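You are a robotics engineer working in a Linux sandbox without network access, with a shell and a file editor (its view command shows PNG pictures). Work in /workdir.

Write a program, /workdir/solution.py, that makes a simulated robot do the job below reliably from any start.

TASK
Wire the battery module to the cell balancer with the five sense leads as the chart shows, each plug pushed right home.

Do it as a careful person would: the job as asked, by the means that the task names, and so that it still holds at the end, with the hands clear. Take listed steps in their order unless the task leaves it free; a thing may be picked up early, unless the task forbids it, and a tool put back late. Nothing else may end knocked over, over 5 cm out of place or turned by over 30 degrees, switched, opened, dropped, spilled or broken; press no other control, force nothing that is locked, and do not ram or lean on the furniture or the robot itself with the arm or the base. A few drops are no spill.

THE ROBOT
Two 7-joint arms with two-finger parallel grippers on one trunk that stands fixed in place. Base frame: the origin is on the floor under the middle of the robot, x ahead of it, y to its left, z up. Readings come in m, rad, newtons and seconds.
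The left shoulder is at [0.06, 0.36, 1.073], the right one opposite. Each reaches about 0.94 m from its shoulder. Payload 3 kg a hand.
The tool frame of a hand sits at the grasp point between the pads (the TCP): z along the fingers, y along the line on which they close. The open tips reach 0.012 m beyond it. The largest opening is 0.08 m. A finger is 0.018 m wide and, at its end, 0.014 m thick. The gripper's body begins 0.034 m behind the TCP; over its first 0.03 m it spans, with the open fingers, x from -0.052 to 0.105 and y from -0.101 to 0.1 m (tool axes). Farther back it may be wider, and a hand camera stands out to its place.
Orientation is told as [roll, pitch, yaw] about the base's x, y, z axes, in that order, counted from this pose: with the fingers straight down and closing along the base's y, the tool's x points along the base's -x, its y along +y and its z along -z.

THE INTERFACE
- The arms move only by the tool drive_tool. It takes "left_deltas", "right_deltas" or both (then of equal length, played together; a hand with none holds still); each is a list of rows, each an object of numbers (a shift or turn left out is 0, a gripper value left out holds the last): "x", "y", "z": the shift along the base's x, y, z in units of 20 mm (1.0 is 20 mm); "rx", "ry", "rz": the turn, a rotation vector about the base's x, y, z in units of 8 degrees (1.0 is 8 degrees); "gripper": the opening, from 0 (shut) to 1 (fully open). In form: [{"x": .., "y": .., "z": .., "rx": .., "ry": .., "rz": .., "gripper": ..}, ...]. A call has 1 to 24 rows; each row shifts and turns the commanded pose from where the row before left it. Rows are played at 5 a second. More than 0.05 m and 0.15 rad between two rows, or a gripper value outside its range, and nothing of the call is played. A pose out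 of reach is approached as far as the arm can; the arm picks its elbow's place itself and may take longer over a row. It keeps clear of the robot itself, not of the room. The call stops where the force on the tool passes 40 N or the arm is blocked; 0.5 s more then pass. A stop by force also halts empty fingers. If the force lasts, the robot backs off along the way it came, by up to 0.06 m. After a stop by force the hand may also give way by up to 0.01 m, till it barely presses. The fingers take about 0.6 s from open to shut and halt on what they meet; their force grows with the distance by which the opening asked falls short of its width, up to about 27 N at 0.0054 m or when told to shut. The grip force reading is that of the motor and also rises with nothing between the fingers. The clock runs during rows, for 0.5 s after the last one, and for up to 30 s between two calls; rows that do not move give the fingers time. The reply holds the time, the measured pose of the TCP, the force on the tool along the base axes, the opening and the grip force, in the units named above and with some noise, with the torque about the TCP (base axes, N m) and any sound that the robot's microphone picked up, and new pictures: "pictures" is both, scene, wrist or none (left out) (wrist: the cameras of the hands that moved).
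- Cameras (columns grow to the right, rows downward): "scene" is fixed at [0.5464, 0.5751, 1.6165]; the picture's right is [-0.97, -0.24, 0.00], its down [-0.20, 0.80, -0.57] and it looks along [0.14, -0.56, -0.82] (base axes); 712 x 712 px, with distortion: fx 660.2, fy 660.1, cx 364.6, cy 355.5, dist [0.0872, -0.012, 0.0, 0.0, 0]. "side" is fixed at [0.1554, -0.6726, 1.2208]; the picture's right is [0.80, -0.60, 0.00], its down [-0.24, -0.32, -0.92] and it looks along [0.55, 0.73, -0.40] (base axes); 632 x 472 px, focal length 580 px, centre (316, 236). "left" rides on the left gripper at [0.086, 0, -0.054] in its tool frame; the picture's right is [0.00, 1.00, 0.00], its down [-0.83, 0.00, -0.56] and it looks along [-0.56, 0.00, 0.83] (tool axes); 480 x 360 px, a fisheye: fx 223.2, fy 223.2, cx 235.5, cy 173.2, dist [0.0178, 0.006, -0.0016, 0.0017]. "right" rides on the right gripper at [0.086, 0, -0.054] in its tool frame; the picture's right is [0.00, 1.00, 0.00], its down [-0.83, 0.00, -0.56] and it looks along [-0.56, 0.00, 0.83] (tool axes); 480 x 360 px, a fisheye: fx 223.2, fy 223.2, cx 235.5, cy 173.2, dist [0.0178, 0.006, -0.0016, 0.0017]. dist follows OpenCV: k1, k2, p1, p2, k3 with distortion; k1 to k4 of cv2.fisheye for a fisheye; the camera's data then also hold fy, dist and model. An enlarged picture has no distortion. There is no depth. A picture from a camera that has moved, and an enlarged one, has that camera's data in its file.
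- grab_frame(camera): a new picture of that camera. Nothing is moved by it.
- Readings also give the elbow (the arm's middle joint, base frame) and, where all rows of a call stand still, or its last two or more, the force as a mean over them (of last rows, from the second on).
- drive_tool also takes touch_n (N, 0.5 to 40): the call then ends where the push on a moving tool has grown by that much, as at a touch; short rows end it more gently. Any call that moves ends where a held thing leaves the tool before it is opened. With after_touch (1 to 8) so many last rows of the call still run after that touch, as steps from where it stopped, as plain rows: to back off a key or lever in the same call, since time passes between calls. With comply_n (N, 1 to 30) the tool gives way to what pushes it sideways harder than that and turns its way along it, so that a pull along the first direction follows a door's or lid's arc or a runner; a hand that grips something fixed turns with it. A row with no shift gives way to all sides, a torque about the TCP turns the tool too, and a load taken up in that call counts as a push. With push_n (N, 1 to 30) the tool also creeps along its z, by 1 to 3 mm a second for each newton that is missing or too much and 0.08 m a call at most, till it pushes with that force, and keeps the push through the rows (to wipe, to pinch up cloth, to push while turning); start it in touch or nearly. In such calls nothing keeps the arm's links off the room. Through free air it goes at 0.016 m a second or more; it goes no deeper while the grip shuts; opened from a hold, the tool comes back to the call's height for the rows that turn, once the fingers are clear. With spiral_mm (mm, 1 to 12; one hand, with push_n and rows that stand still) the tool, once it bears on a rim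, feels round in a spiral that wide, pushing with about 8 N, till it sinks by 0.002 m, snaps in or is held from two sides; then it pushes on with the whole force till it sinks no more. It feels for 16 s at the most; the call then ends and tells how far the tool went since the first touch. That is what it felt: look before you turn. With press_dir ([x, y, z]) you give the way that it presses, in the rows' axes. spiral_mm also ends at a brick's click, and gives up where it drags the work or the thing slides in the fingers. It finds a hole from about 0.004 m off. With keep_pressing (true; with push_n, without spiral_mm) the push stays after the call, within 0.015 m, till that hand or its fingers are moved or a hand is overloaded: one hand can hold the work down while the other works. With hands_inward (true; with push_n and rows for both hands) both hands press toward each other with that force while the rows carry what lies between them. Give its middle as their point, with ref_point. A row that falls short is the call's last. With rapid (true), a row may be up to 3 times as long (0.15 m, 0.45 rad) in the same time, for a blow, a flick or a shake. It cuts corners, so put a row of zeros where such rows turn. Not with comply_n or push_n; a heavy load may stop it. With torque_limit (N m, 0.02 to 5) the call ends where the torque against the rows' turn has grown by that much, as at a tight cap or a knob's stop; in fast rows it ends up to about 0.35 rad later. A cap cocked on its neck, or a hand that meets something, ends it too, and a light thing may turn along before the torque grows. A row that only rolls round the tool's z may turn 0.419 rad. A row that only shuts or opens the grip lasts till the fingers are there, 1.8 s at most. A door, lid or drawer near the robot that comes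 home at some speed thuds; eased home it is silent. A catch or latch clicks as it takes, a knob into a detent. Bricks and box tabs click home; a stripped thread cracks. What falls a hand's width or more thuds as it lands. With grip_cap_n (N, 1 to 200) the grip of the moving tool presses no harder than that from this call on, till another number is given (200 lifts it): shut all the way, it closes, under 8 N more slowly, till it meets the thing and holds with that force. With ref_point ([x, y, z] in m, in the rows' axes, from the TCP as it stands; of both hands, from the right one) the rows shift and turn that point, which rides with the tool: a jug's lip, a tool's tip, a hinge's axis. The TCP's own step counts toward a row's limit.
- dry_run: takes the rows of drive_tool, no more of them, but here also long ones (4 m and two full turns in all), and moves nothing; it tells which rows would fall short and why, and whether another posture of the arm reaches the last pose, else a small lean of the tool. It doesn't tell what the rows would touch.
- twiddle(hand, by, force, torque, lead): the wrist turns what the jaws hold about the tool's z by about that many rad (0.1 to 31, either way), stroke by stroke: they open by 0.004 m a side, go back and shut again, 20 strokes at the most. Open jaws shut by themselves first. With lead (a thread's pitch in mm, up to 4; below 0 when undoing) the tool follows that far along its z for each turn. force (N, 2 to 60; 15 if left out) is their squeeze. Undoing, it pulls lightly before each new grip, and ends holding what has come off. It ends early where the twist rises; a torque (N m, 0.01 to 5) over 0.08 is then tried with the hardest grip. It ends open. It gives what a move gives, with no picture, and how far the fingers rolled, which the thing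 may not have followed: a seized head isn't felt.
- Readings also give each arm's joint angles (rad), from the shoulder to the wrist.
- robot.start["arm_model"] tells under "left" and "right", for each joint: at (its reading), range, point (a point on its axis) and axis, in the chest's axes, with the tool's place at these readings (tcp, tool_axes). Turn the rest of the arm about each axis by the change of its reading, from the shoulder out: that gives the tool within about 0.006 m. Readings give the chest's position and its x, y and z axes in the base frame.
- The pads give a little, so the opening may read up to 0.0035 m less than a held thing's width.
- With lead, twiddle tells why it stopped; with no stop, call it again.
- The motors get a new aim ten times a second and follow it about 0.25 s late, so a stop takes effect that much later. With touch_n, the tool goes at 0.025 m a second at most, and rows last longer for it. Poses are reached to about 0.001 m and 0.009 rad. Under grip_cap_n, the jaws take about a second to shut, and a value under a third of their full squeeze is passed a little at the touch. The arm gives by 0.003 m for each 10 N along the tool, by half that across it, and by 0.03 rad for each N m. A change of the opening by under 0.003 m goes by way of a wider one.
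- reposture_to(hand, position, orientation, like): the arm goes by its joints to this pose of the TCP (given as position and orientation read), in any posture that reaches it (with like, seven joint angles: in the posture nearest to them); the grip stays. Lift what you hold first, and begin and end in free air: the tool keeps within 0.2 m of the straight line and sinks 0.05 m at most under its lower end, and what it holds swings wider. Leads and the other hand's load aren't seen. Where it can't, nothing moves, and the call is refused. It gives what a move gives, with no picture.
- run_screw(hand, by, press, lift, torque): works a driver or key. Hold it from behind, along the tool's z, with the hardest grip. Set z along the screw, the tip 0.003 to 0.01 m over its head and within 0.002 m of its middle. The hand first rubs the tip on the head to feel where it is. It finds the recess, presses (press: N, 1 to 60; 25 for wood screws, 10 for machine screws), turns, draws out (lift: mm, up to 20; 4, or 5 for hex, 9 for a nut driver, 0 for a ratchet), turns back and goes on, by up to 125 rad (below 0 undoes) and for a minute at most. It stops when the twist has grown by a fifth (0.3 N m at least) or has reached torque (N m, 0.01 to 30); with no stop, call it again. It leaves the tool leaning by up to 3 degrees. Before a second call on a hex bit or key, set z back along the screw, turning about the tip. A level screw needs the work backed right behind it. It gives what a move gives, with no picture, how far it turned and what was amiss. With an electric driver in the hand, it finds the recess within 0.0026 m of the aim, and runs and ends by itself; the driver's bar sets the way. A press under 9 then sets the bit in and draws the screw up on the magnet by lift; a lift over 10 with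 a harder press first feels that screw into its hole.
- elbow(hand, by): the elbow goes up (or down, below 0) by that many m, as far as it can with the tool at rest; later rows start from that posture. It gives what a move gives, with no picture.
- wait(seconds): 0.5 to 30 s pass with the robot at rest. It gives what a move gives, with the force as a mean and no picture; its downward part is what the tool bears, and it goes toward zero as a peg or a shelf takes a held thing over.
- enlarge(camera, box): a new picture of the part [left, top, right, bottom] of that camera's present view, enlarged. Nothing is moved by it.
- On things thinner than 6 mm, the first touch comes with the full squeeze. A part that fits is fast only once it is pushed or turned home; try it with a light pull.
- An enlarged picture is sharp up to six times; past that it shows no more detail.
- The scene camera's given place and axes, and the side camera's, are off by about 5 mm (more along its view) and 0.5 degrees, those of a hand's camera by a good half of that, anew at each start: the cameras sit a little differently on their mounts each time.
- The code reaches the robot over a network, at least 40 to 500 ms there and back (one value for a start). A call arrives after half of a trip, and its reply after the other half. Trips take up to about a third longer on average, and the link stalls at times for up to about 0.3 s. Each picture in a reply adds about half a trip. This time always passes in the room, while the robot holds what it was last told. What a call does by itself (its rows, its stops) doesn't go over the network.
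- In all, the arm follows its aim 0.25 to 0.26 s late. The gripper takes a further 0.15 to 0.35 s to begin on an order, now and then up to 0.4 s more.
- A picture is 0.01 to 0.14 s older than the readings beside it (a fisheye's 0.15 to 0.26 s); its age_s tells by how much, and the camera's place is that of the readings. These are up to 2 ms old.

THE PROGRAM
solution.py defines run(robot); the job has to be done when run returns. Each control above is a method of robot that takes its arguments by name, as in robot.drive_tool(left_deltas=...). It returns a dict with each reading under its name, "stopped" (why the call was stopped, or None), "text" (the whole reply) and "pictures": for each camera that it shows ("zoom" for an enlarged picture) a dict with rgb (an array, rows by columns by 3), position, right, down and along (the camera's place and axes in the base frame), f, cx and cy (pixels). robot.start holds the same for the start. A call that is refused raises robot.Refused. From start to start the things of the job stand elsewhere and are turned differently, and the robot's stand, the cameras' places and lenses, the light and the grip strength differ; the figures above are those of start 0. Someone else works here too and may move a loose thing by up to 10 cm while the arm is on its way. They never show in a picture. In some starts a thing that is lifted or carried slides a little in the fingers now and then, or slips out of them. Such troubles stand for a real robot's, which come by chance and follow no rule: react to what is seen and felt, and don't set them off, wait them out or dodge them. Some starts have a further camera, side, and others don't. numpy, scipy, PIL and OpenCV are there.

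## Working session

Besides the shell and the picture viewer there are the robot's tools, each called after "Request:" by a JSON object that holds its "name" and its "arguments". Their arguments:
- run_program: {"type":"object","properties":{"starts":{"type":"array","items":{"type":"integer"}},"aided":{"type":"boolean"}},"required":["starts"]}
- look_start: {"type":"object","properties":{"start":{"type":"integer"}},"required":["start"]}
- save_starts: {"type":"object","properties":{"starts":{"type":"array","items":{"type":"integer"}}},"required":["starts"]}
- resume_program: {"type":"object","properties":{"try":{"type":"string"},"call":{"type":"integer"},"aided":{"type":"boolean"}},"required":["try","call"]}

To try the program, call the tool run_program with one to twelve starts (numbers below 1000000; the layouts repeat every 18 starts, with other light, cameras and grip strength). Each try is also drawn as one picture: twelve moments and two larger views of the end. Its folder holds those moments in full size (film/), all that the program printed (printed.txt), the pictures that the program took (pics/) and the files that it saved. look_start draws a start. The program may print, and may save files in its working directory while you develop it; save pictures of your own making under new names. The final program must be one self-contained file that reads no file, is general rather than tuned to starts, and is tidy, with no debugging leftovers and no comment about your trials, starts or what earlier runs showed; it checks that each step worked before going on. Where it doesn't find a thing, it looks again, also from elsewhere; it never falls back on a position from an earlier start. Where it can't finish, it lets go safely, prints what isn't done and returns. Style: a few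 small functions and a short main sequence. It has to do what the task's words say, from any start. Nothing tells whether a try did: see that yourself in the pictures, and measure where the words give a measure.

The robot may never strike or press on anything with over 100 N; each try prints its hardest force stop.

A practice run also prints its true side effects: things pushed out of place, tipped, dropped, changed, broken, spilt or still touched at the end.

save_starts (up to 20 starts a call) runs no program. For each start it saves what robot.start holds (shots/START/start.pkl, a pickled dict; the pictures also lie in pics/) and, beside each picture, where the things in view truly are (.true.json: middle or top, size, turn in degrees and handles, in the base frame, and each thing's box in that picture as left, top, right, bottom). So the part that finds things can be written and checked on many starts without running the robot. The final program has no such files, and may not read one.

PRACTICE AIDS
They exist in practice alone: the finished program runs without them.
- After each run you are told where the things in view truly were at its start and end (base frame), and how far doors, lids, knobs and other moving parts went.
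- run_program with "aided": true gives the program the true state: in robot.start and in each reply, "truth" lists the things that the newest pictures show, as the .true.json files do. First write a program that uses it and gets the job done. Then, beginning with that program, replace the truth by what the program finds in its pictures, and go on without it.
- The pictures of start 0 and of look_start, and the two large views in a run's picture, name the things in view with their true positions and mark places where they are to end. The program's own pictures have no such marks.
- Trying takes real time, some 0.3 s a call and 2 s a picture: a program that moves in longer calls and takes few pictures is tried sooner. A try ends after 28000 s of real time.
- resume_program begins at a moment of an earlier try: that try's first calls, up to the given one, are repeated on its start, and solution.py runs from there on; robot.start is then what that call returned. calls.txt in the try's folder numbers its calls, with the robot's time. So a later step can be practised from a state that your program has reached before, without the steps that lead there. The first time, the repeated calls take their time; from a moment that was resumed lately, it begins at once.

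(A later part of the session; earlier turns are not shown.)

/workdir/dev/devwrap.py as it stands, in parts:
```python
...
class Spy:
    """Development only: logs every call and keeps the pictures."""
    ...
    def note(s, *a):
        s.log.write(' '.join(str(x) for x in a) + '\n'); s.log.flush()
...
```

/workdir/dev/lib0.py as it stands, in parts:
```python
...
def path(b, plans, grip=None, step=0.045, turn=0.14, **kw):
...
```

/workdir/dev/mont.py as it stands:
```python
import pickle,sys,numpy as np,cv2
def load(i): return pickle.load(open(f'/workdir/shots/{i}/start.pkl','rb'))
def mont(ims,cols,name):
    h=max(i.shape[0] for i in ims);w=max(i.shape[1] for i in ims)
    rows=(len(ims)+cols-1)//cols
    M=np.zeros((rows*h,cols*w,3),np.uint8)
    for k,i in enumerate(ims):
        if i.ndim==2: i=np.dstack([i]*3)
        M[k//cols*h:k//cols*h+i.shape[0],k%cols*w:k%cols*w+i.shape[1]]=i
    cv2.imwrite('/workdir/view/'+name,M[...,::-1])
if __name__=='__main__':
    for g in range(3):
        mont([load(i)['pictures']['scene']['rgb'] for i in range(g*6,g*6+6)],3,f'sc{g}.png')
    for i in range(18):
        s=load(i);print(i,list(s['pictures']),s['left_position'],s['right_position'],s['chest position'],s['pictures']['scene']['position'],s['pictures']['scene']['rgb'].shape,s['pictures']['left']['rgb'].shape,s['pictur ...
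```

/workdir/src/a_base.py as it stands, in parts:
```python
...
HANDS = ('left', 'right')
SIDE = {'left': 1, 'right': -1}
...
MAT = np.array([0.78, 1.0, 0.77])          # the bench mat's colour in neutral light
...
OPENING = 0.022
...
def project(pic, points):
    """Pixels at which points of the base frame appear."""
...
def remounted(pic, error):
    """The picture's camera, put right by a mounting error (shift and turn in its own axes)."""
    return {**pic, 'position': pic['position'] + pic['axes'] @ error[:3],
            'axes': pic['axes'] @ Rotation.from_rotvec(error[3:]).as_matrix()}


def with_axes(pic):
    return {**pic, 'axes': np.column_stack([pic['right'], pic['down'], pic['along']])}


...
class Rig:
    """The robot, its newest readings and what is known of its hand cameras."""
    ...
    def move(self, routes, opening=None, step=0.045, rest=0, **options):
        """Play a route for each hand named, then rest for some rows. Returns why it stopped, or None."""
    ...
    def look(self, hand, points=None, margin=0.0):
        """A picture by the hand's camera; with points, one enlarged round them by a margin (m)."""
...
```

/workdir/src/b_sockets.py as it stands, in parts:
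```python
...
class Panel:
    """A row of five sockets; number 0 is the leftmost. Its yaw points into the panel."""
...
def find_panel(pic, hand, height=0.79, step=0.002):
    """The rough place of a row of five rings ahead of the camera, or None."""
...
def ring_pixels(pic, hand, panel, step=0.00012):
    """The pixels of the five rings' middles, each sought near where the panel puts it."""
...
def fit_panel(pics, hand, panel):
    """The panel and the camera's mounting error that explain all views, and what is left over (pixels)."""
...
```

View /workdir/view/a.png

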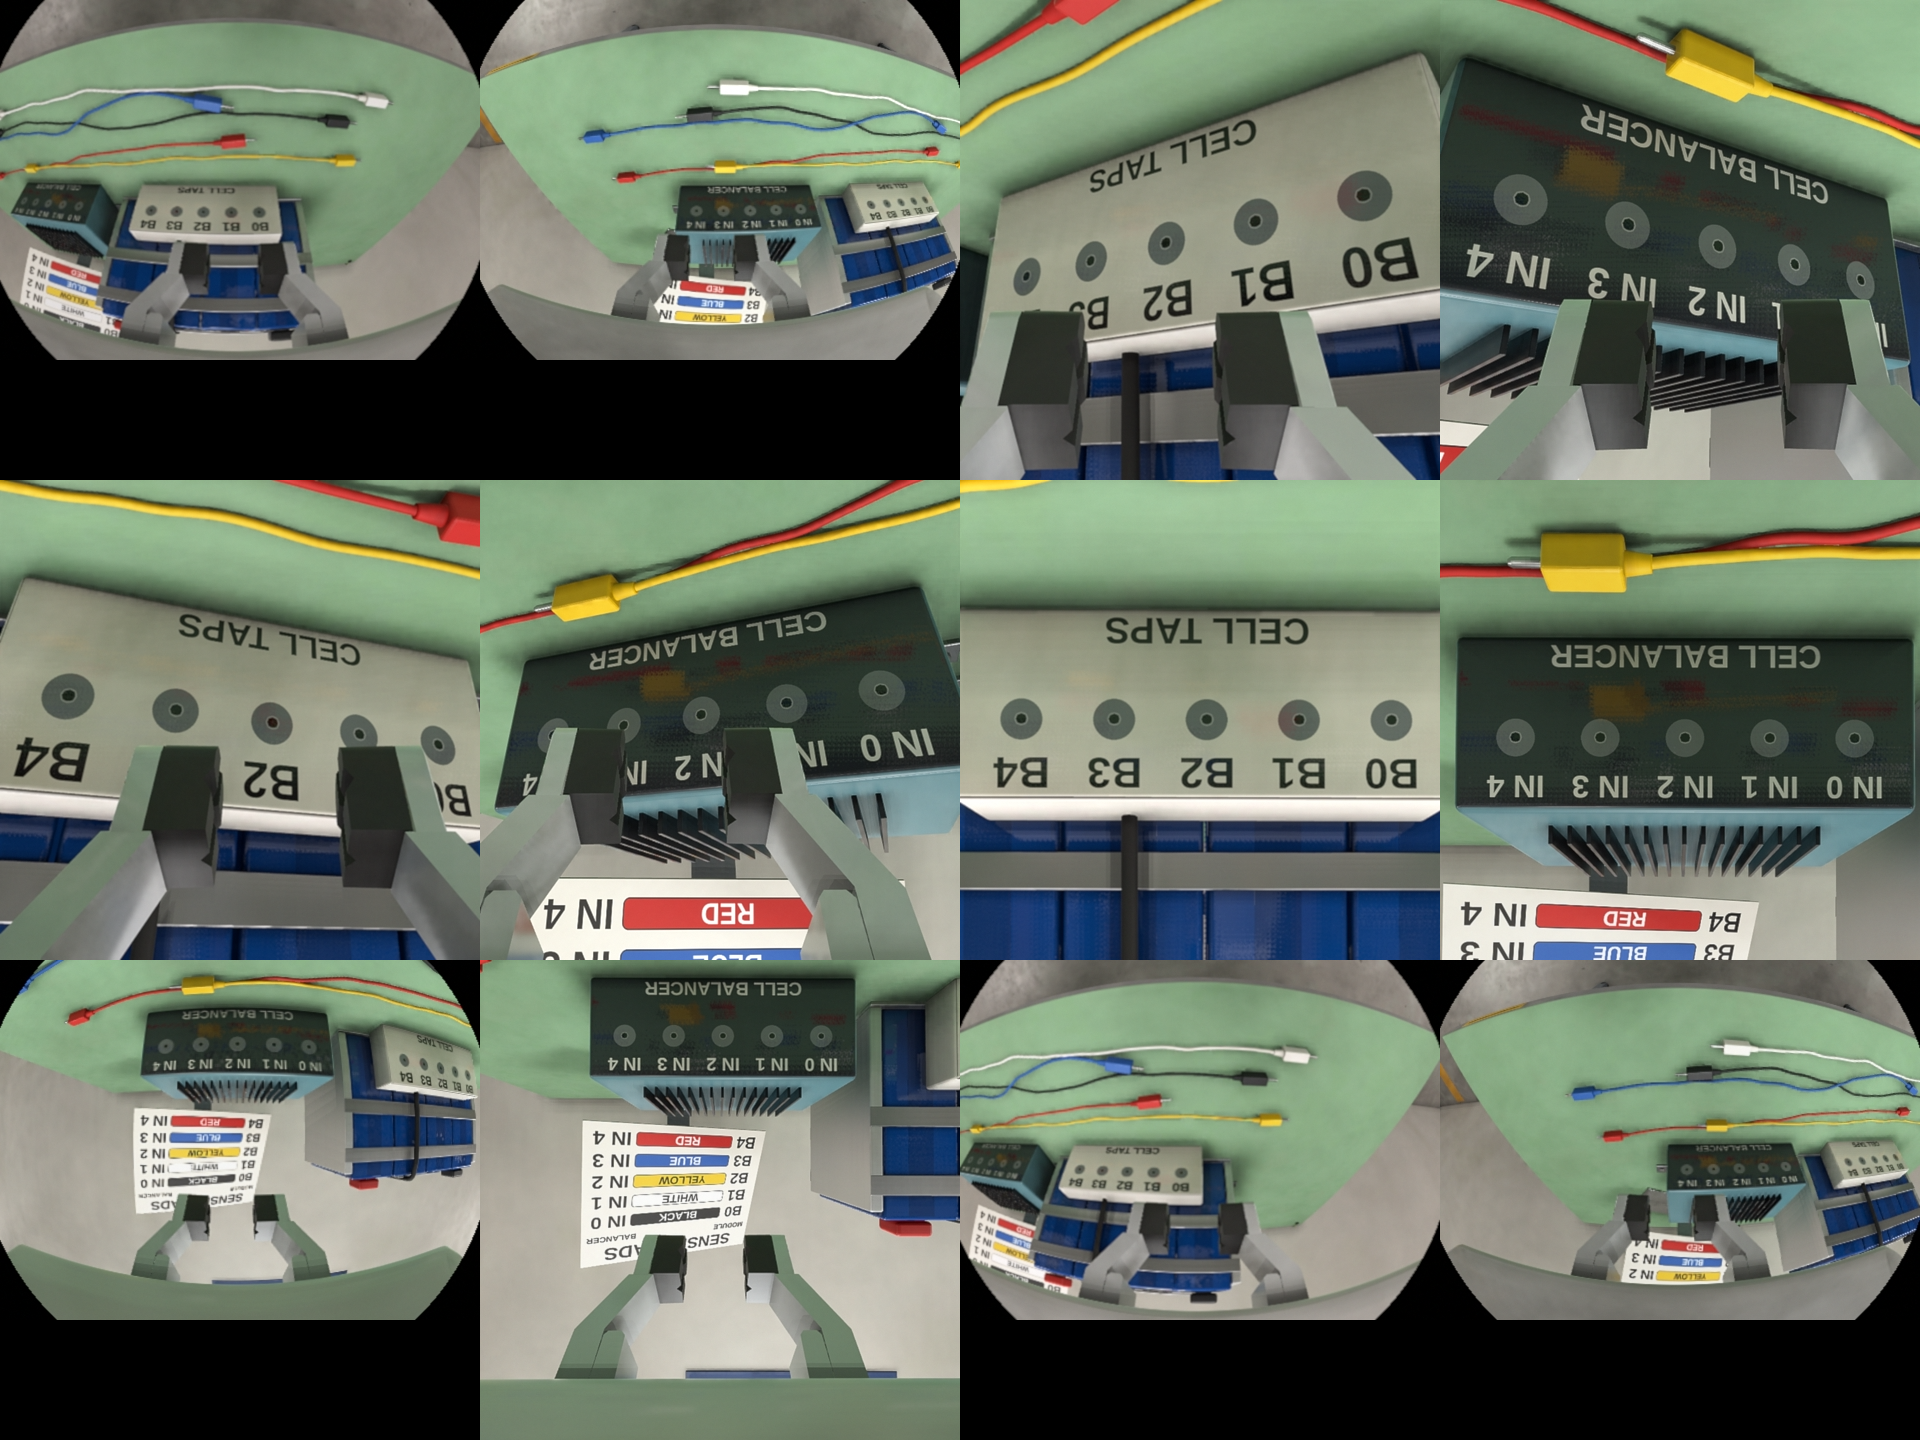

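```bash
cd /workdir; cat > dev/use.py <<'E'
import sys,glob,json,pickle,time,os
sys.path.insert(0,'/workdir/dev')
from mont import mont
for f in sorted(glob.glob('/workdir/src/*.py')): exec(compile(open(f).read(),f,'exec'))
np.set_printoptions(precision=3,suppress=True,linewidth=200)
def pic_of(f):
    r=pickle.load(open(f,'rb'))[0]; return with_axes(list(r['pictures'].values())[0])
def truth(n):
    T={}
    for f in glob.glob(f'/workdir/shots/{n%18}/pics/*.true.json'):
        for t in json.load(open(f))['things']:
            if 'plug' in t['name']: T[(t['name'].split()[0],tuple(t['centre']))]=t
    return T
E
cat > dev/t1.py <<'E'
from use import *
for s in (27,28,29,30):
    d=f'/workdir/runs/008_start{s}/'
    cal=pickle.load(open(d+'cal.pkl','rb'))
    for k,(h,ns) in enumerate((('left',(5,8,11)),('right',(6,9,12)))):
        pics=[pic_of(d+f'p{n:03d}.pkl') for n in ns]
        P=Panel(**cal[k]); e=cal[2][h]
        print(s,h,P,e*1e3)
        for p in pics:
            q=remounted(p,e); r=ring_pixels(q,h,P)-project(q,P.sockets)
            print('   ',round(p['f']),p['cx'],p['cy'],p.get('age_s'),r.T.round(1).tolist())
E
cd dev; python3 t1.py
```

```text
27 left Panel(centre=array([0.773, 0.275, 0.79 ]), yaw=np.float64(0.14947196021224843)) [ 0.433 -0.097  8.354  6.921 -0.115 -1.743]
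    561 194.0 129.1 0.233 [[0.4, -0.3, 0.0, 0.0, 0.0], [0.2, 0.1, 0.0, 0.0, 0.0]]
    505 282.7 101.9 0.247 [[-0.0, -0.2, -0.3, 0.0, 0.1], [-0.3, -0.0, -0.0, 0.0, -0.3]]
    494 242.7 461.8 0.241 [[0.3, 0.0, 0.0, 0.0, 0.3], [0.0, 0.0, 0.0, 0.0, 0.0]]
27 right Panel(centre=array([ 0.775, -0.025,  0.79 ]), yaw=np.float64(0.06688960556062526)) [ 1.316  0.012 -4.339  3.348  2.549  2.904]
    617 287.2 124.2 0.214 [[0.2, -0.2, 0.0, 0.0, 0.0], [0.0, -0.1, 0.0, 0.0, 0.0]]
    478 202.5 112.4 0.207 [[0.3, -0.3, -0.3, 0.0, 7.8], [-0.0, 0.0, -0.2, -0.7, 8.6]]
    486 239.8 462.7 0.201 [[0.5, 0.0, -0.3, 0.0, 0.0], [0.3, 0.3, -0.0, 0.0, -0.3]]
28 left Panel(centre=array([0.773, 0.275, 0.792]), yaw=np.float64(-0.06755743016297085)) [-1.192  0.96   3.147 -2.101 -1.243  3.729]
    561 200.0 125.3 0.24 [[0.0, 0.0, 0.0, 0.0, 0.2], [0.0, 0.0, 0.0, 0.0, -0.0]]
    505 279.9 103.1 0.233 [[0.0, 0.0, 0.0, 0.0, 0.0], [0.0, 0.0, 0.0, 0.0, 0.0]]
    490 244.1 461.7 0.253 [[0.0, -0.3, -0.3, 0.0, -0.3], [0.3, 0.0, 0.0, 0.0, 0.0]]
28 right Panel(centre=array([ 0.774, -0.024,  0.789]), yaw=np.float64(-0.05925689709008016)) [ 0.895 -0.033 -4.581 -2.813 -4.052 -0.646]
    621 288.9 118.9 0.226 [[0.0, -0.2, 0.0, 0.0, 0.0], [0.0, -0.0, 0.0, 0.0, 0.0]]
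    483 205.0 106.6 0.237 [[0.6, -0.3, -0.2, -0.2, 6.6], [-0.1, 0.0, -0.5, -0.7, 0.3]]
    490 241.3 462.8 0.246 [[0.3, -0.3, -0.3, 0.0, 0.0], [0.2, 0.2, 0.0, 0.0, -0.2]]
29 left Panel(centre=array([0.773, 0.276, 0.789]), yaw=np.float64(0.7692136591710219)) [-1.322  1.39   5.405  6.143 -3.902 -7.002]
    567 198.2 135.5 0.209 [[0.3, 0.0, 0.0, -0.2, -0.3], [-0.1, 0.0, 0.0, 0.1, 0.1]]
    503 291.2 101.5 0.211 [[-16.8, -0.1, 0.3, 0.1, -0.1], [2.9, -2.1, -1.3, -0.6, 0.3]]
    492 242.7 464.1 0.198 [[-0.0, 0.3, 0.3, 0.3, -0.0], [-1.3, -0.5, -0.0, 0.8, 1.3]]
29 right Panel(centre=array([ 0.773, -0.024,  0.79 ]), yaw=np.float64(-0.2037605110410991)) [-1.709  0.765 -5.438 -5.643  1.832  3.613]
    613 296.7 112.3 0.215 [[-0.0, -0.2, 0.0, 0.0, 0.0], [-0.3, -0.0, 0.0, 0.0, 0.0]]
    483 199.5 109.9 0.217 [[0.5, -0.3, -0.2, -0.5, 15.3], [-0.3, 0.0, 0.3, 0.3, -0.3]]
    487 251.4 462.3 0.238 [[0.2, 0.0, 0.0, 0.0, -0.3], [0.2, 0.0, 0.0, 0.0, -0.0]]
30 left Panel(centre=array([0.771, 0.326, 0.789]), yaw=np.float64(0.4289467711633718)) [ 0.534 -5.21   7.975 -1.906 -0.209  0.14 ]
    554 194.5 131.7 0.216 [[-0.3, 0.0, 0.2, 0.2, 0.1], [0.4, 0.0, -0.1, -0.3, -0.5]]
    509 284.3 104.6 0.227 [[1.2, 0.2, 0.3, -0.0, -0.1], [0.4, -0.2, 0.3, 0.3, 0.3]]
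    487 245.6 460.6 0.209 [[-2.5, -1.7, -0.6, 0.6, 1.4], [0.3, 0.0, -0.3, -0.6, -0.8]]
30 right Panel(centre=array([0.775, 0.026, 0.79 ]), yaw=np.float64(-0.059946884722664594)) [-1.325 -1.796 -2.72   1.646  0.307 -2.9  ]
    616 293.5 122.3 0.235 [[0.0, 0.0, 0.0, 0.0, 0.0], [0.0, 0.0, 0.0, 0.0, 0.0]]
    480 200.9 111.6 0.235 [[0.3, 0.0, 0.0, 0.0, -0.0], [-0.0, 0.0, 0.0, -0.5, 0.2]]
    483 241.3 461.6 0.251 [[-0.0, 0.0, 0.0, 0.0, 0.3], [-0.3, -0.3, 0.0, 0.0, 0.0]]
```

```bash
cd /workdir; cat > src/c_plugs.py <<'E'
# ---------------------------------------------------------------- plugs

def ramp(value, low, high):
    return np.clip((value - low) / (high - low), 0, 1).astype(np.float32)


def tints(rgb):
    """Redness and blueness against green, and brightness, all as logarithms."""
    r, g, b = np.moveaxis(np.log(np.asarray(rgb, np.float32) + 6), -1, 0)
    return r - g, b - g, np.log(np.mean(rgb, -1, dtype=np.float32) + 6)


def colour_maps(pic):
    """For each lead colour, how much (0 to 1) each pixel has it, judged against the mat around it."""
    red, blue, light = tints(cv2.GaussianBlur(pic['rgb'], (0, 0), 0.6))
    mat = np.log(MAT[[0, 2]])
    for reach in (0.2, 0.12, 0.08):
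        on_mat = (np.hypot(red - mat[0], blue - mat[1]) < reach) & (red + blue < -0.25)
        if on_mat.any():
            mat = np.median(red[on_mat]), np.median(blue[on_mat])
    red, blue, weight = red - mat[0], blue - mat[1], on_mat.astype(np.float32) + 1e-4
    usual = np.median(light[on_mat] if on_mat.any() else light)
    spread = 0.06 * pic['f']
    light = light - (cv2.GaussianBlur(np.where(on_mat, light, usual).astype(np.float32) * weight, (0, 0), spread)
                     / cv2.GaussianBlur(weight, (0, 0), spread))
    maps = {'yellow': ramp(-blue, 0.2, 0.7) * ramp(red - blue * 0.8, 1.9, 1.6) ** 0 * ramp(red + blue, 0.6, 0.3),
            'red': ramp(red, 0.45, 0.95) * ramp(red + blue, 0.3, 0.6),
            'blue': ramp(blue - red, 0.25, 0.65)}
    plain = ramp(np.maximum(abs(red - blue), red - 0.15), 0.45, 0.25)
    maps['black'] = ramp(light, -0.35, -0.8) * plain
    maps['white'] = ramp(np.minimum(red, blue), 0.05, 0.17) * ramp(light, -0.45, -0.25) * plain
    return maps
E
cat > dev/t2.py <<'E'
from use import *
PAL={'black':(0,0,0),'white':(255,255,255),'yellow':(255,220,0),'blue':(0,80,255),'red':(255,0,0)}
def paint(M):
    out=np.zeros(M['red'].shape+(3,))+(90,140,90)
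    for c,m in M.items(): out=out*(1-m[...,None])+m[...,None]*np.array(PAL[c])
    return out.astype(np.uint8)
if __name__=='__main__':
  ims=[]
  for s in (27,28,29,30):
    for n in (16,17):
        p=pic_of(f'/workdir/runs/008_start{s}/p{n:03d}.pkl'); M=colour_maps(p)
        ims+=[cv2.resize(x[40:220],None,fx=2,fy=2,interpolation=cv2.INTER_NEAREST) for x in (p['rgb'],paint(M))]
  mont(ims[:8],2,'a.png'); mont(ims[8:],2,'b.png')
E
cd dev; python3 t2.py
```

```text
(no output)
```

View /workdir/view/b.png

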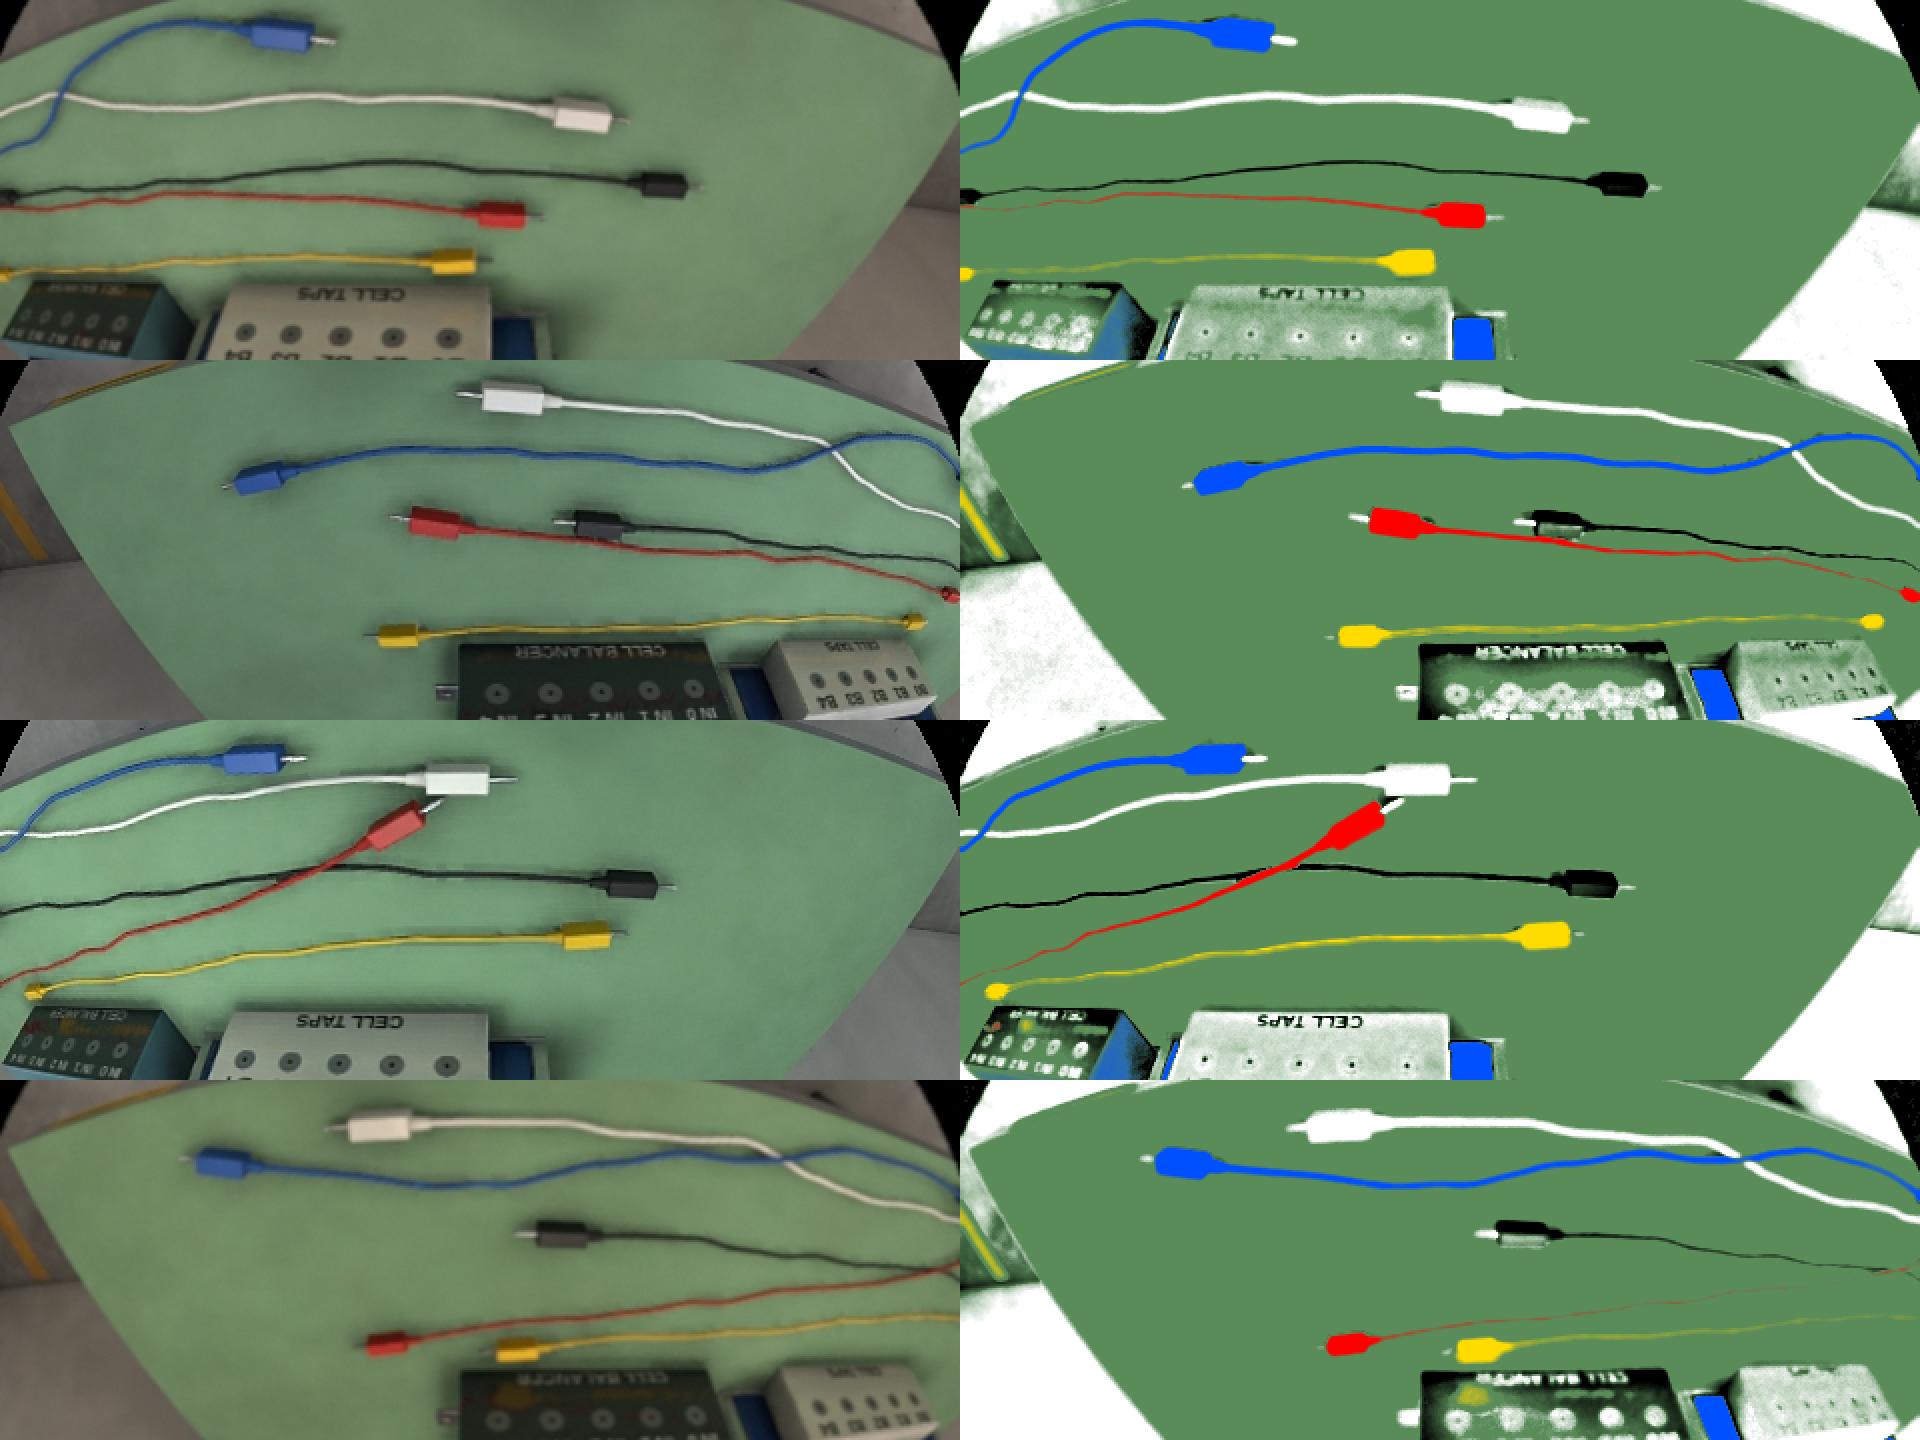

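```bash
cd /workdir; cat > dev/e8.py <<'E'
def run(robot):
    robot = Spy(robot); rig = Rig(robot)
    rig.move({h: [[0.59, 0.12 + SIDE[h] * 0.2, 0.93, 0, 10]] for h in HANDS}, rest=1, opening=OPENING)
    panels = {h: find_panel(rig.look(h), h) for h in HANDS}
    robot.note(panels)
    pics = {h: [] for h in HANDS}
    for back, out, up, yaw, tilt in [(0.10, 0.07, 0.095, -35, 18), (0.10, -0.035, 0.095, 25, 18), (0.06, 0.0, 0.17, 0, -10)]:
        rig.move({h: [[*(panels[h].centre + [-back, SIDE[h] * out, up]), SIDE[h] * yaw, tilt]] for h in HANDS}, rest=2)
        for h in HANDS: pics[h].append(rig.look(h, panels[h].sockets, 0.025))
    for h in HANDS:
        panels[h], rig.error[h], left = fit_panel(pics[h], h, panels[h])
        print(h[0], panels[h].centre, round(panels[h].yaw, 2), round(left, 2), end=' ')
    pickle.dump((panels['left'].__dict__, panels['right'].__dict__, rig.error), open('cal.pkl', 'wb'))
    rig.move({'right': [[0.62, panels['right'].centre[1] - 0.03, 1.08, 0, 28]], 'left': [[0.59, panels['left'].centre[1] + 0.1, 0.93, 0, 10]]}, rest=1)
    rig.look('right', [[1.03, panels['right'].centre[1], 0.9]], 0.3)
    rig.move({'right': [[0.59, panels['right'].centre[1] - 0.1, 0.93, 0, 10]]}, rest=1)
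    for h in HANDS: rig.look(h)
E
cat src/a_base.py src/b_sockets.py dev/devwrap.py dev/e8.py > solution.py
```

```text
(no output)
```

Request:
{"name": "run_program", "arguments": {"starts": [31,32,33,34,35,36,37,38,39]}}

```text
start 31: the program ran to its end; ended at 16 s after 17 calls; force stops 0; side effects: none; picture: runs/009_start31/film.png
truly, at the start (base frame, m): black sense lead middle [0.674, 0.227, 0.742]; black plug middle [0.689, 0.499, 0.747], turned 177.0 degrees; black plug middle [0.659, -0.045, 0.747], turned 177.0 degrees; white sense lead middle [0.605, 0.235, 0.742]; white plug middle [0.606, 0.507, 0.747], turned 180.0 degrees; white plug middle [0.603, -0.037, 0.747], turned 180.0 degrees; yellow sense lead middle [0.76, 0.225, 0.742]; yellow plug middle [0.771, 0.497, 0.747], turned 178.0 degrees; yellow plug middle [0.75, -0.046, 0.747], turned 177.0 degrees; blue sense lead middle [0.746, 0.01, 0.743]; blue plug middle [0.734, 0.281, 0.747], turned -169.0 degrees; blue plug middle [0.757, -0.262, 0.747], turned -177.0 degrees; red sense lead middle [0.736, 0.145, 0.742]; red plug middle [0.754, 0.416, 0.747], turned 178.0 degrees; red plug middle [0.713, -0.126, 0.747], turned 176.0 degrees
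truly, at the end (base frame, m): black sense lead middle [0.674, 0.227, 0.742]; black plug middle [0.689, 0.499, 0.747], turned 177.0 degrees; black plug middle [0.659, -0.045, 0.747], turned 177.0 degrees; white sense lead middle [0.605, 0.235, 0.742]; white plug middle [0.606, 0.507, 0.747], turned 180.0 degrees; white plug middle [0.603, -0.037, 0.747], turned 180.0 degrees; yellow sense lead middle [0.76, 0.225, 0.742]; yellow plug middle [0.771, 0.497, 0.747], turned 178.0 degrees; yellow plug middle [0.75, -0.046, 0.747], turned 177.0 degrees; blue sense lead middle [0.746, 0.01, 0.743]; blue plug middle [0.734, 0.281, 0.747], turned -169.0 degrees; blue plug middle [0.757, -0.262, 0.747], turned -177.0 degrees; red sense lead middle [0.736, 0.145, 0.742]; red plug middle [0.754, 0.416, 0.747], turned 178.0 degrees; red plug middle [0.713, -0.126, 0.747], turned 176.0 degrees; wiring chart middle [1.006, -0.128, 0.902], turned -108.0 degrees
l [0.7726 0.2751 0.7916] 0.09 0.03 r [ 0.7744 -0.0259  0.7899] 0.04 0.04

start 32: the program ran to its end; ended at 20 s after 17 calls; force stops 0; side effects: none; picture: runs/009_start32/film.png
truly, at the start (base frame, m): black sense lead middle [0.699, 0.123, 0.743]; black plug middle [0.762, 0.387, 0.747], turned 168.0 degrees; black plug middle [0.652, -0.144, 0.747], turned 173.0 degrees; white sense lead middle [0.573, 0.109, 0.742]; white plug middle [0.579, 0.381, 0.747], turned 179.0 degrees; white plug middle [0.568, -0.163, 0.747], turned 179.0 degrees; yellow sense lead middle [0.721, 0.13, 0.742]; yellow plug middle [0.701, 0.401, 0.747], turned -175.0 degrees; yellow plug middle [0.746, -0.141, 0.747], turned -175.0 degrees; blue sense lead middle [0.609, 0.039, 0.742]; blue plug middle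 [0.618, 0.311, 0.747], turned 178.0 degrees; blue plug middle [0.599, -0.233, 0.747], turned 178.0 degrees; red sense lead middle [0.692, 0.004, 0.743]; red plug middle [0.687, 0.275, 0.747], turned -178.0 degrees; red plug middle [0.702, -0.266, 0.747], turned -179.0 degrees
truly, at the end (base frame, m): black sense lead middle [0.699, 0.123, 0.743]; black plug middle [0.762, 0.387, 0.747], turned 168.0 degrees; black plug middle [0.652, -0.144, 0.747], turned 173.0 degrees; white sense lead middle [0.573, 0.109, 0.742]; white plug middle [0.579, 0.381, 0.747], turned 179.0 degrees; white plug middle [0.568, -0.163, 0.747], turned 179.0 degrees; yellow sense lead middle [0.721, 0.13, 0.742]; yellow plug middle [0.701, 0.401, 0.747], turned -175.0 degrees; yellow plug middle [0.746, -0.141, 0.747], turned -175.0 degrees; blue sense lead middle [0.609, 0.039, 0.742]; blue plug middle [0.618, 0.311, 0.747], turned 178.0 degrees; blue plug middle [0.599, -0.233, 0.747], turned 178.0 degrees; red sense lead middle [0.692, 0.004, 0.743]; red plug middle [0.687, 0.275, 0.747], turned -178.0 degrees; red plug middle [0.702, -0.266, 0.747], turned -179.0 degrees; wiring chart middle [0.996, -0.196, 0.902], turned -96.0 degrees
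l [0.7731 0.2256 0.7906] 0.0 0.02 r [ 0.7719 -0.0726  0.7902] -0.0 0.03

start 33: the program ran to its end; ended at 17 s after 17 calls; force stops 0; side effects: none; picture: runs/009_start33/film.png
truly, at the start (base frame, m): black sense lead middle [0.76, 0.234, 0.742]; black plug middle [0.782, 0.505, 0.747], turned 174.0 degrees; black plug middle [0.741, -0.038, 0.747], turned 176.0 degrees; white sense lead middle [0.575, 0.093, 0.742]; white plug middle [0.564, 0.364, 0.747], turned -178.0 degrees; white plug middle [0.587, -0.179, 0.747], turned -178.0 degrees; yellow sense lead middle [0.723, 0.114, 0.742]; yellow plug middle [0.726, 0.386, 0.747], turned 179.0 degrees; yellow plug middle [0.719, -0.158, 0.747], turned 179.0 degrees; blue sense lead middle [0.639, 0.175, 0.742]; blue plug middle [0.605, 0.445, 0.747], turned -173.0 degrees; blue plug middle [0.672, -0.095, 0.747], turned -173.0 degrees; red sense lead middle [0.7, 0.041, 0.742]; red plug middle [0.698, 0.313, 0.747], turned -180.0 degrees; red plug middle [0.702, -0.231, 0.747], turned -180.0 degrees
truly, at the end (base frame, m): black sense lead middle [0.76, 0.234, 0.742]; black plug middle [0.782, 0.505, 0.747], turned 174.0 degrees; black plug middle [0.741, -0.038, 0.747], turned 176.0 degrees; white sense lead middle [0.575, 0.093, 0.742]; white plug middle [0.564, 0.364, 0.747], turned -178.0 degrees; white plug middle [0.587, -0.179, 0.747], turned -178.0 degrees; yellow sense lead middle [0.723, 0.114, 0.742]; yellow plug middle [0.726, 0.386, 0.747], turned 179.0 degrees; yellow plug middle [0.719, -0.158, 0.747], turned 179.0 degrees; blue sense lead middle [0.639, 0.175, 0.742]; blue plug middle [0.605, 0.445, 0.747], turned -173.0 degrees; blue plug middle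 [0.672, -0.095, 0.747], turned -173.0 degrees; red sense lead middle [0.7, 0.041, 0.742]; red plug middle [0.698, 0.313, 0.747], turned -180.0 degrees; red plug middle [0.702, -0.231, 0.747], turned -180.0 degrees; wiring chart middle [1.008, -0.158, 0.902], turned -89.0 degrees
l [0.7731 0.2744 0.79  ] -0.36 0.2 r [ 0.7714 -0.026   0.7906] -0.36 0.06

start 34: the program ran to its end; ended at 16 s after 17 calls; force stops 0; side effects: none; picture: runs/009_start34/film.png
truly, at the start (base frame, m): black sense lead middle [0.651, -0.017, 0.742]; black plug middle [0.648, 0.255, 0.747], turned -179.0 degrees; black plug middle [0.653, -0.289, 0.747], turned -180.0 degrees; white sense lead middle [0.575, 0.094, 0.742]; white plug middle [0.588, 0.365, 0.747], turned 177.0 degrees; white plug middle [0.562, -0.178, 0.747], turned 177.0 degrees; yellow sense lead middle [0.702, 0.094, 0.742]; yellow plug middle [0.692, 0.365, 0.747], turned -177.0 degrees; yellow plug middle [0.715, -0.177, 0.747], turned -178.0 degrees; blue sense lead middle [0.625, 0.081, 0.742]; blue plug middle [0.641, 0.352, 0.747], turned 177.0 degrees; blue plug middle [0.609, -0.191, 0.747], turned 177.0 degrees; red sense lead middle [0.681, 0.012, 0.743]; red plug middle [0.709, 0.276, 0.747], turned -179.0 degrees; red plug middle [0.692, -0.254, 0.747], turned 176.0 degrees
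truly, at the end (base frame, m): black sense lead middle [0.651, -0.017, 0.742]; black plug middle [0.648, 0.255, 0.747], turned -179.0 degrees; black plug middle [0.653, -0.289, 0.747], turned -180.0 degrees; white sense lead middle [0.575, 0.094, 0.742]; white plug middle [0.588, 0.365, 0.747], turned 177.0 degrees; white plug middle [0.562, -0.178, 0.747], turned 177.0 degrees; yellow sense lead middle [0.702, 0.094, 0.742]; yellow plug middle [0.692, 0.365, 0.747], turned -177.0 degrees; yellow plug middle [0.715, -0.177, 0.747], turned -178.0 degrees; blue sense lead middle [0.625, 0.081, 0.742]; blue plug middle [0.641, 0.352, 0.747], turned 177.0 degrees; blue plug middle [0.609, -0.191, 0.747], turned 177.0 degrees; red sense lead middle [0.681, 0.012, 0.743]; red plug middle [0.709, 0.276, 0.747], turned -179.0 degrees; red plug middle [0.692, -0.254, 0.747], turned 176.0 degrees; wiring chart middle [1.024, -0.194, 0.902], turned -89.0 degrees
l [0.773  0.1755 0.7913] 0.33 0.03 r [ 0.7743 -0.1259  0.7902] 0.0 0.06

start 35: the program ran to its end; ended at 18 s after 17 calls; force stops 0; side effects: none; picture: runs/009_start35/film.png
truly, at the start (base frame, m): black sense lead middle [0.645, 0.266, 0.742]; black plug middle [0.635, 0.538, 0.747], turned -178.0 degrees; black plug middle [0.655, -0.006, 0.747], turned -178.0 degrees; white sense lead middle [0.576, 0.313, 0.742]; white plug middle [0.587, 0.585, 0.747], turned 178.0 degrees; white plug middle [0.566, 0.041, 0.747], turned 178.0 degrees; yellow sense lead middle [0.714, 0.271, 0.742]; yellow plug middle [0.707, 0.543, 0.747], turned -174.0 degrees; yellow plug middle [0.722, 0.0, 0.747], turned -179.0 degrees; blue sense lead middle [0.676, 0.116, 0.742]; blue plug middle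 [0.669, 0.388, 0.747], turned -179.0 degrees; blue plug middle [0.683, -0.156, 0.747], turned -179.0 degrees; red sense lead middle [0.73, 0.14, 0.744]; red plug middle [0.648, 0.396, 0.748], turned -155.0 degrees; red plug middle [0.77, -0.128, 0.747], turned -173.0 degrees
truly, at the end (base frame, m): black sense lead middle [0.645, 0.266, 0.742]; black plug middle [0.635, 0.538, 0.747], turned -178.0 degrees; black plug middle [0.655, -0.006, 0.747], turned -178.0 degrees; white sense lead middle [0.576, 0.313, 0.742]; white plug middle [0.587, 0.585, 0.747], turned 178.0 degrees; white plug middle [0.566, 0.041, 0.747], turned 178.0 degrees; yellow sense lead middle [0.714, 0.271, 0.742]; yellow plug middle [0.707, 0.543, 0.747], turned -174.0 degrees; yellow plug middle [0.722, 0.0, 0.747], turned -179.0 degrees; blue sense lead middle [0.676, 0.116, 0.742]; blue plug middle [0.669, 0.388, 0.747], turned -179.0 degrees; blue plug middle [0.683, -0.156, 0.747], turned -179.0 degrees; red sense lead middle [0.73, 0.14, 0.744]; red plug middle [0.648, 0.396, 0.748], turned -155.0 degrees; red plug middle [0.77, -0.128, 0.747], turned -173.0 degrees
l [0.7733 0.3738 0.7906] -0.12 0.08 r [0.7712 0.0743 0.7902] -0.08 0.04

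start 36: the program ran to its end; ended at 17 s after 17 calls; force stops 0; side effects: none; picture: runs/009_start36/film.png
truly, at the start (base frame, m): black sense lead middle [0.662, 0.113, 0.743]; black plug middle [0.657, 0.384, 0.747], turned -178.0 degrees; black plug middle [0.722, -0.145, 0.752], turned -148.0 degrees; white sense lead middle [0.569, -0.017, 0.742]; white plug middle [0.562, 0.255, 0.747], turned -179.0 degrees; white plug middle [0.575, -0.289, 0.747], turned -179.0 degrees; yellow sense lead middle [0.726, 0.069, 0.742]; yellow plug middle [0.731, 0.341, 0.747], turned 179.0 degrees; yellow plug middle [0.72, -0.203, 0.747], turned 179.0 degrees; blue sense lead middle [0.663, -0.123, 0.742]; blue plug middle [0.625, 0.146, 0.747], turned -172.0 degrees; blue plug middle [0.701, -0.392, 0.747], turned -172.0 degrees; red sense lead middle [0.674, -0.02, 0.743]; red plug middle [0.693, 0.249, 0.747], turned 175.0 degrees; red plug middle [0.646, -0.288, 0.747], turned 175.0 degrees
truly, at the end (base frame, m): black sense lead middle [0.662, 0.113, 0.743]; black plug middle [0.657, 0.384, 0.747], turned -178.0 degrees; black plug middle [0.722, -0.145, 0.752], turned -148.0 degrees; white sense lead middle [0.569, -0.017, 0.742]; white plug middle [0.562, 0.255, 0.747], turned -179.0 degrees; white plug middle [0.575, -0.289, 0.747], turned -179.0 degrees; yellow sense lead middle [0.726, 0.069, 0.742]; yellow plug middle [0.731, 0.341, 0.747], turned 179.0 degrees; yellow plug middle [0.72, -0.203, 0.747], turned 179.0 degrees; blue sense lead middle [0.663, -0.123, 0.742]; blue plug middle [0.625, 0.146, 0.747], turned -172.0 degrees; blue plug middle [0.701, -0.392, 0.747], turned -172.0 degrees; red sense lead middle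 [0.674, -0.02, 0.743]; red plug middle [0.693, 0.249, 0.747], turned 175.0 degrees; red plug middle [0.646, -0.288, 0.747], turned 175.0 degrees
l [0.7731 0.1744 0.7908] 0.23 0.07 r [ 0.7745 -0.1253  0.7891] -0.18 0.09

start 37: the program ran to its end; ended at 15 s after 17 calls; force stops 0; side effects: none; picture: runs/009_start37/film.png
truly, at the start (base frame, m): black sense lead middle [0.713, 0.302, 0.742]; black plug middle [0.77, 0.568, 0.747], turned 168.0 degrees; black plug middle [0.655, 0.036, 0.747], turned 168.0 degrees; white sense lead middle [0.592, 0.32, 0.742]; white plug middle [0.593, 0.588, 0.747], turned -180.0 degrees; white plug middle [0.592, 0.062, 0.747], turned 155.0 degrees; yellow sense lead middle [0.757, 0.173, 0.742]; yellow plug middle [0.716, 0.441, 0.747], turned -164.0 degrees; yellow plug middle [0.776, -0.098, 0.747], turned -176.0 degrees; blue sense lead middle [0.568, 0.229, 0.743]; blue plug middle [0.613, 0.493, 0.747], turned 175.0 degrees; blue plug middle [0.566, -0.035, 0.747], turned 180.0 degrees; red sense lead middle [0.703, 0.057, 0.743]; red plug middle [0.708, 0.329, 0.747], turned -179.0 degrees; red plug middle [0.677, -0.213, 0.747], turned 173.0 degrees
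truly, at the end (base frame, m): black sense lead middle [0.713, 0.302, 0.742]; black plug middle [0.77, 0.568, 0.747], turned 168.0 degrees; black plug middle [0.655, 0.036, 0.747], turned 168.0 degrees; white sense lead middle [0.592, 0.32, 0.742]; white plug middle [0.593, 0.588, 0.747], turned -180.0 degrees; white plug middle [0.592, 0.062, 0.747], turned 155.0 degrees; yellow sense lead middle [0.757, 0.173, 0.742]; yellow plug middle [0.716, 0.441, 0.747], turned -164.0 degrees; yellow plug middle [0.776, -0.098, 0.747], turned -176.0 degrees; blue sense lead middle [0.568, 0.229, 0.743]; blue plug middle [0.613, 0.493, 0.747], turned 175.0 degrees; blue plug middle [0.566, -0.035, 0.747], turned 180.0 degrees; red sense lead middle [0.703, 0.057, 0.743]; red plug middle [0.708, 0.329, 0.747], turned -179.0 degrees; red plug middle [0.677, -0.213, 0.747], turned 173.0 degrees; wiring chart middle [1.016, -0.008, 0.902], turned -110.0 degrees
l [0.7724 0.3748 0.7916] -0.83 0.23 r [0.7717 0.0767 0.7889] 0.01 0.17

start 38: the program ran to its end; ended at 18 s after 17 calls; force stops 0; side effects: none; picture: runs/009_start38/film.png
truly, at the start (base frame, m): black sense lead middle [0.643, 0.286, 0.742]; black plug middle [0.627, 0.555, 0.747], turned 175.0 degrees; black plug middle [0.666, 0.017, 0.747], turned -176.0 degrees; white sense lead middle [0.651, 0.327, 0.743]; white plug middle [0.681, 0.597, 0.747], turned 170.0 degrees; white plug middle [0.593, 0.064, 0.749], turned 162.0 degrees; yellow sense lead middle [0.741, 0.315, 0.742]; yellow plug middle [0.77, 0.585, 0.747], turned 174.0 degrees; yellow plug middle [0.712, 0.044, 0.747], turned 174.0 degrees; blue sense lead middle [0.593, 0.229, 0.742]; blue plug middle [0.597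, 0.499, 0.747], turned -179.0 degrees; blue plug middle [0.601, -0.042, 0.747], turned 176.0 degrees; red sense lead middle [0.697, 0.215, 0.742]; red plug middle [0.708, 0.487, 0.747], turned 178.0 degrees; red plug middle [0.686, -0.056, 0.747], turned 178.0 degrees
truly, at the end (base frame, m): black sense lead middle [0.643, 0.286, 0.742]; black plug middle [0.627, 0.555, 0.747], turned 175.0 degrees; black plug middle [0.666, 0.017, 0.747], turned -176.0 degrees; white sense lead middle [0.651, 0.327, 0.743]; white plug middle [0.681, 0.597, 0.747], turned 170.0 degrees; white plug middle [0.593, 0.064, 0.749], turned 162.0 degrees; yellow sense lead middle [0.741, 0.315, 0.742]; yellow plug middle [0.77, 0.585, 0.747], turned 174.0 degrees; yellow plug middle [0.712, 0.044, 0.747], turned 174.0 degrees; blue sense lead middle [0.593, 0.229, 0.742]; blue plug middle [0.597, 0.499, 0.747], turned -179.0 degrees; blue plug middle [0.601, -0.042, 0.747], turned 176.0 degrees; red sense lead middle [0.697, 0.215, 0.742]; red plug middle [0.708, 0.487, 0.747], turned 178.0 degrees; red plug middle [0.686, -0.056, 0.747], turned 178.0 degrees
l [0.7734 0.3739 0.793 ] -0.19 0.06 r [0.7746 0.0726 0.7899] -0.26 0.07

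start 39: the program ran to its end; ended at 21 s after 17 calls; force stops 0; side effects: none; picture: runs/009_start39/film.png
truly, at the start (base frame, m): black sense lead middle [0.662, 0.159, 0.743]; black plug middle [0.684, 0.427, 0.747], turned 174.0 degrees; black plug middle [0.638, -0.108, 0.747], turned 176.0 degrees; white sense lead middle [0.615, 0.254, 0.742]; white plug middle [0.637, 0.525, 0.747], turned 175.0 degrees; white plug middle [0.592, -0.017, 0.747], turned 175.0 degrees; yellow sense lead middle [0.754, 0.092, 0.742]; yellow plug middle [0.74, 0.363, 0.747], turned -177.0 degrees; yellow plug middle [0.769, -0.18, 0.747], turned -177.0 degrees; blue sense lead middle [0.628, 0.085, 0.743]; blue plug middle [0.639, 0.355, 0.747], turned 178.0 degrees; blue plug middle [0.618, -0.186, 0.747], turned 172.0 degrees; red sense lead middle [0.633, -0.008, 0.742]; red plug middle [0.69, 0.257, 0.747], turned 170.0 degrees; red plug middle [0.576, -0.274, 0.747], turned 168.0 degrees
truly, at the end (base frame, m): black sense lead middle [0.662, 0.159, 0.743]; black plug middle [0.684, 0.427, 0.747], turned 174.0 degrees; black plug middle [0.638, -0.108, 0.747], turned 176.0 degrees; white sense lead middle [0.615, 0.254, 0.742]; white plug middle [0.637, 0.525, 0.747], turned 175.0 degrees; white plug middle [0.592, -0.017, 0.747], turned 175.0 degrees; yellow sense lead middle [0.754, 0.092, 0.742]; yellow plug middle [0.74, 0.363, 0.747], turned -177.0 degrees; yellow plug middle [0.769, -0.18, 0.747], turned -177.0 degrees; blue sense lead middle [0.628, 0.085, 0.743]; blue plug middle [0.639, 0.355, 0.747], turned 178.0 degrees; blue plug middle [0.618, -0.186, 0.747], turned 172.0 degrees; red sense lead middle [0.633, -0.008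, 0.742]; red plug middle [0.69, 0.257, 0.747], turned 170.0 degrees; red plug middle [0.576, -0.274, 0.747], turned 168.0 degrees; wiring chart middle [0.994, -0.177, 0.902], turned -115.0 degrees
l [0.7726 0.2748 0.791 ] -0.07 0.05 r [ 0.7745 -0.0261  0.7903] -0.01 0.06
```

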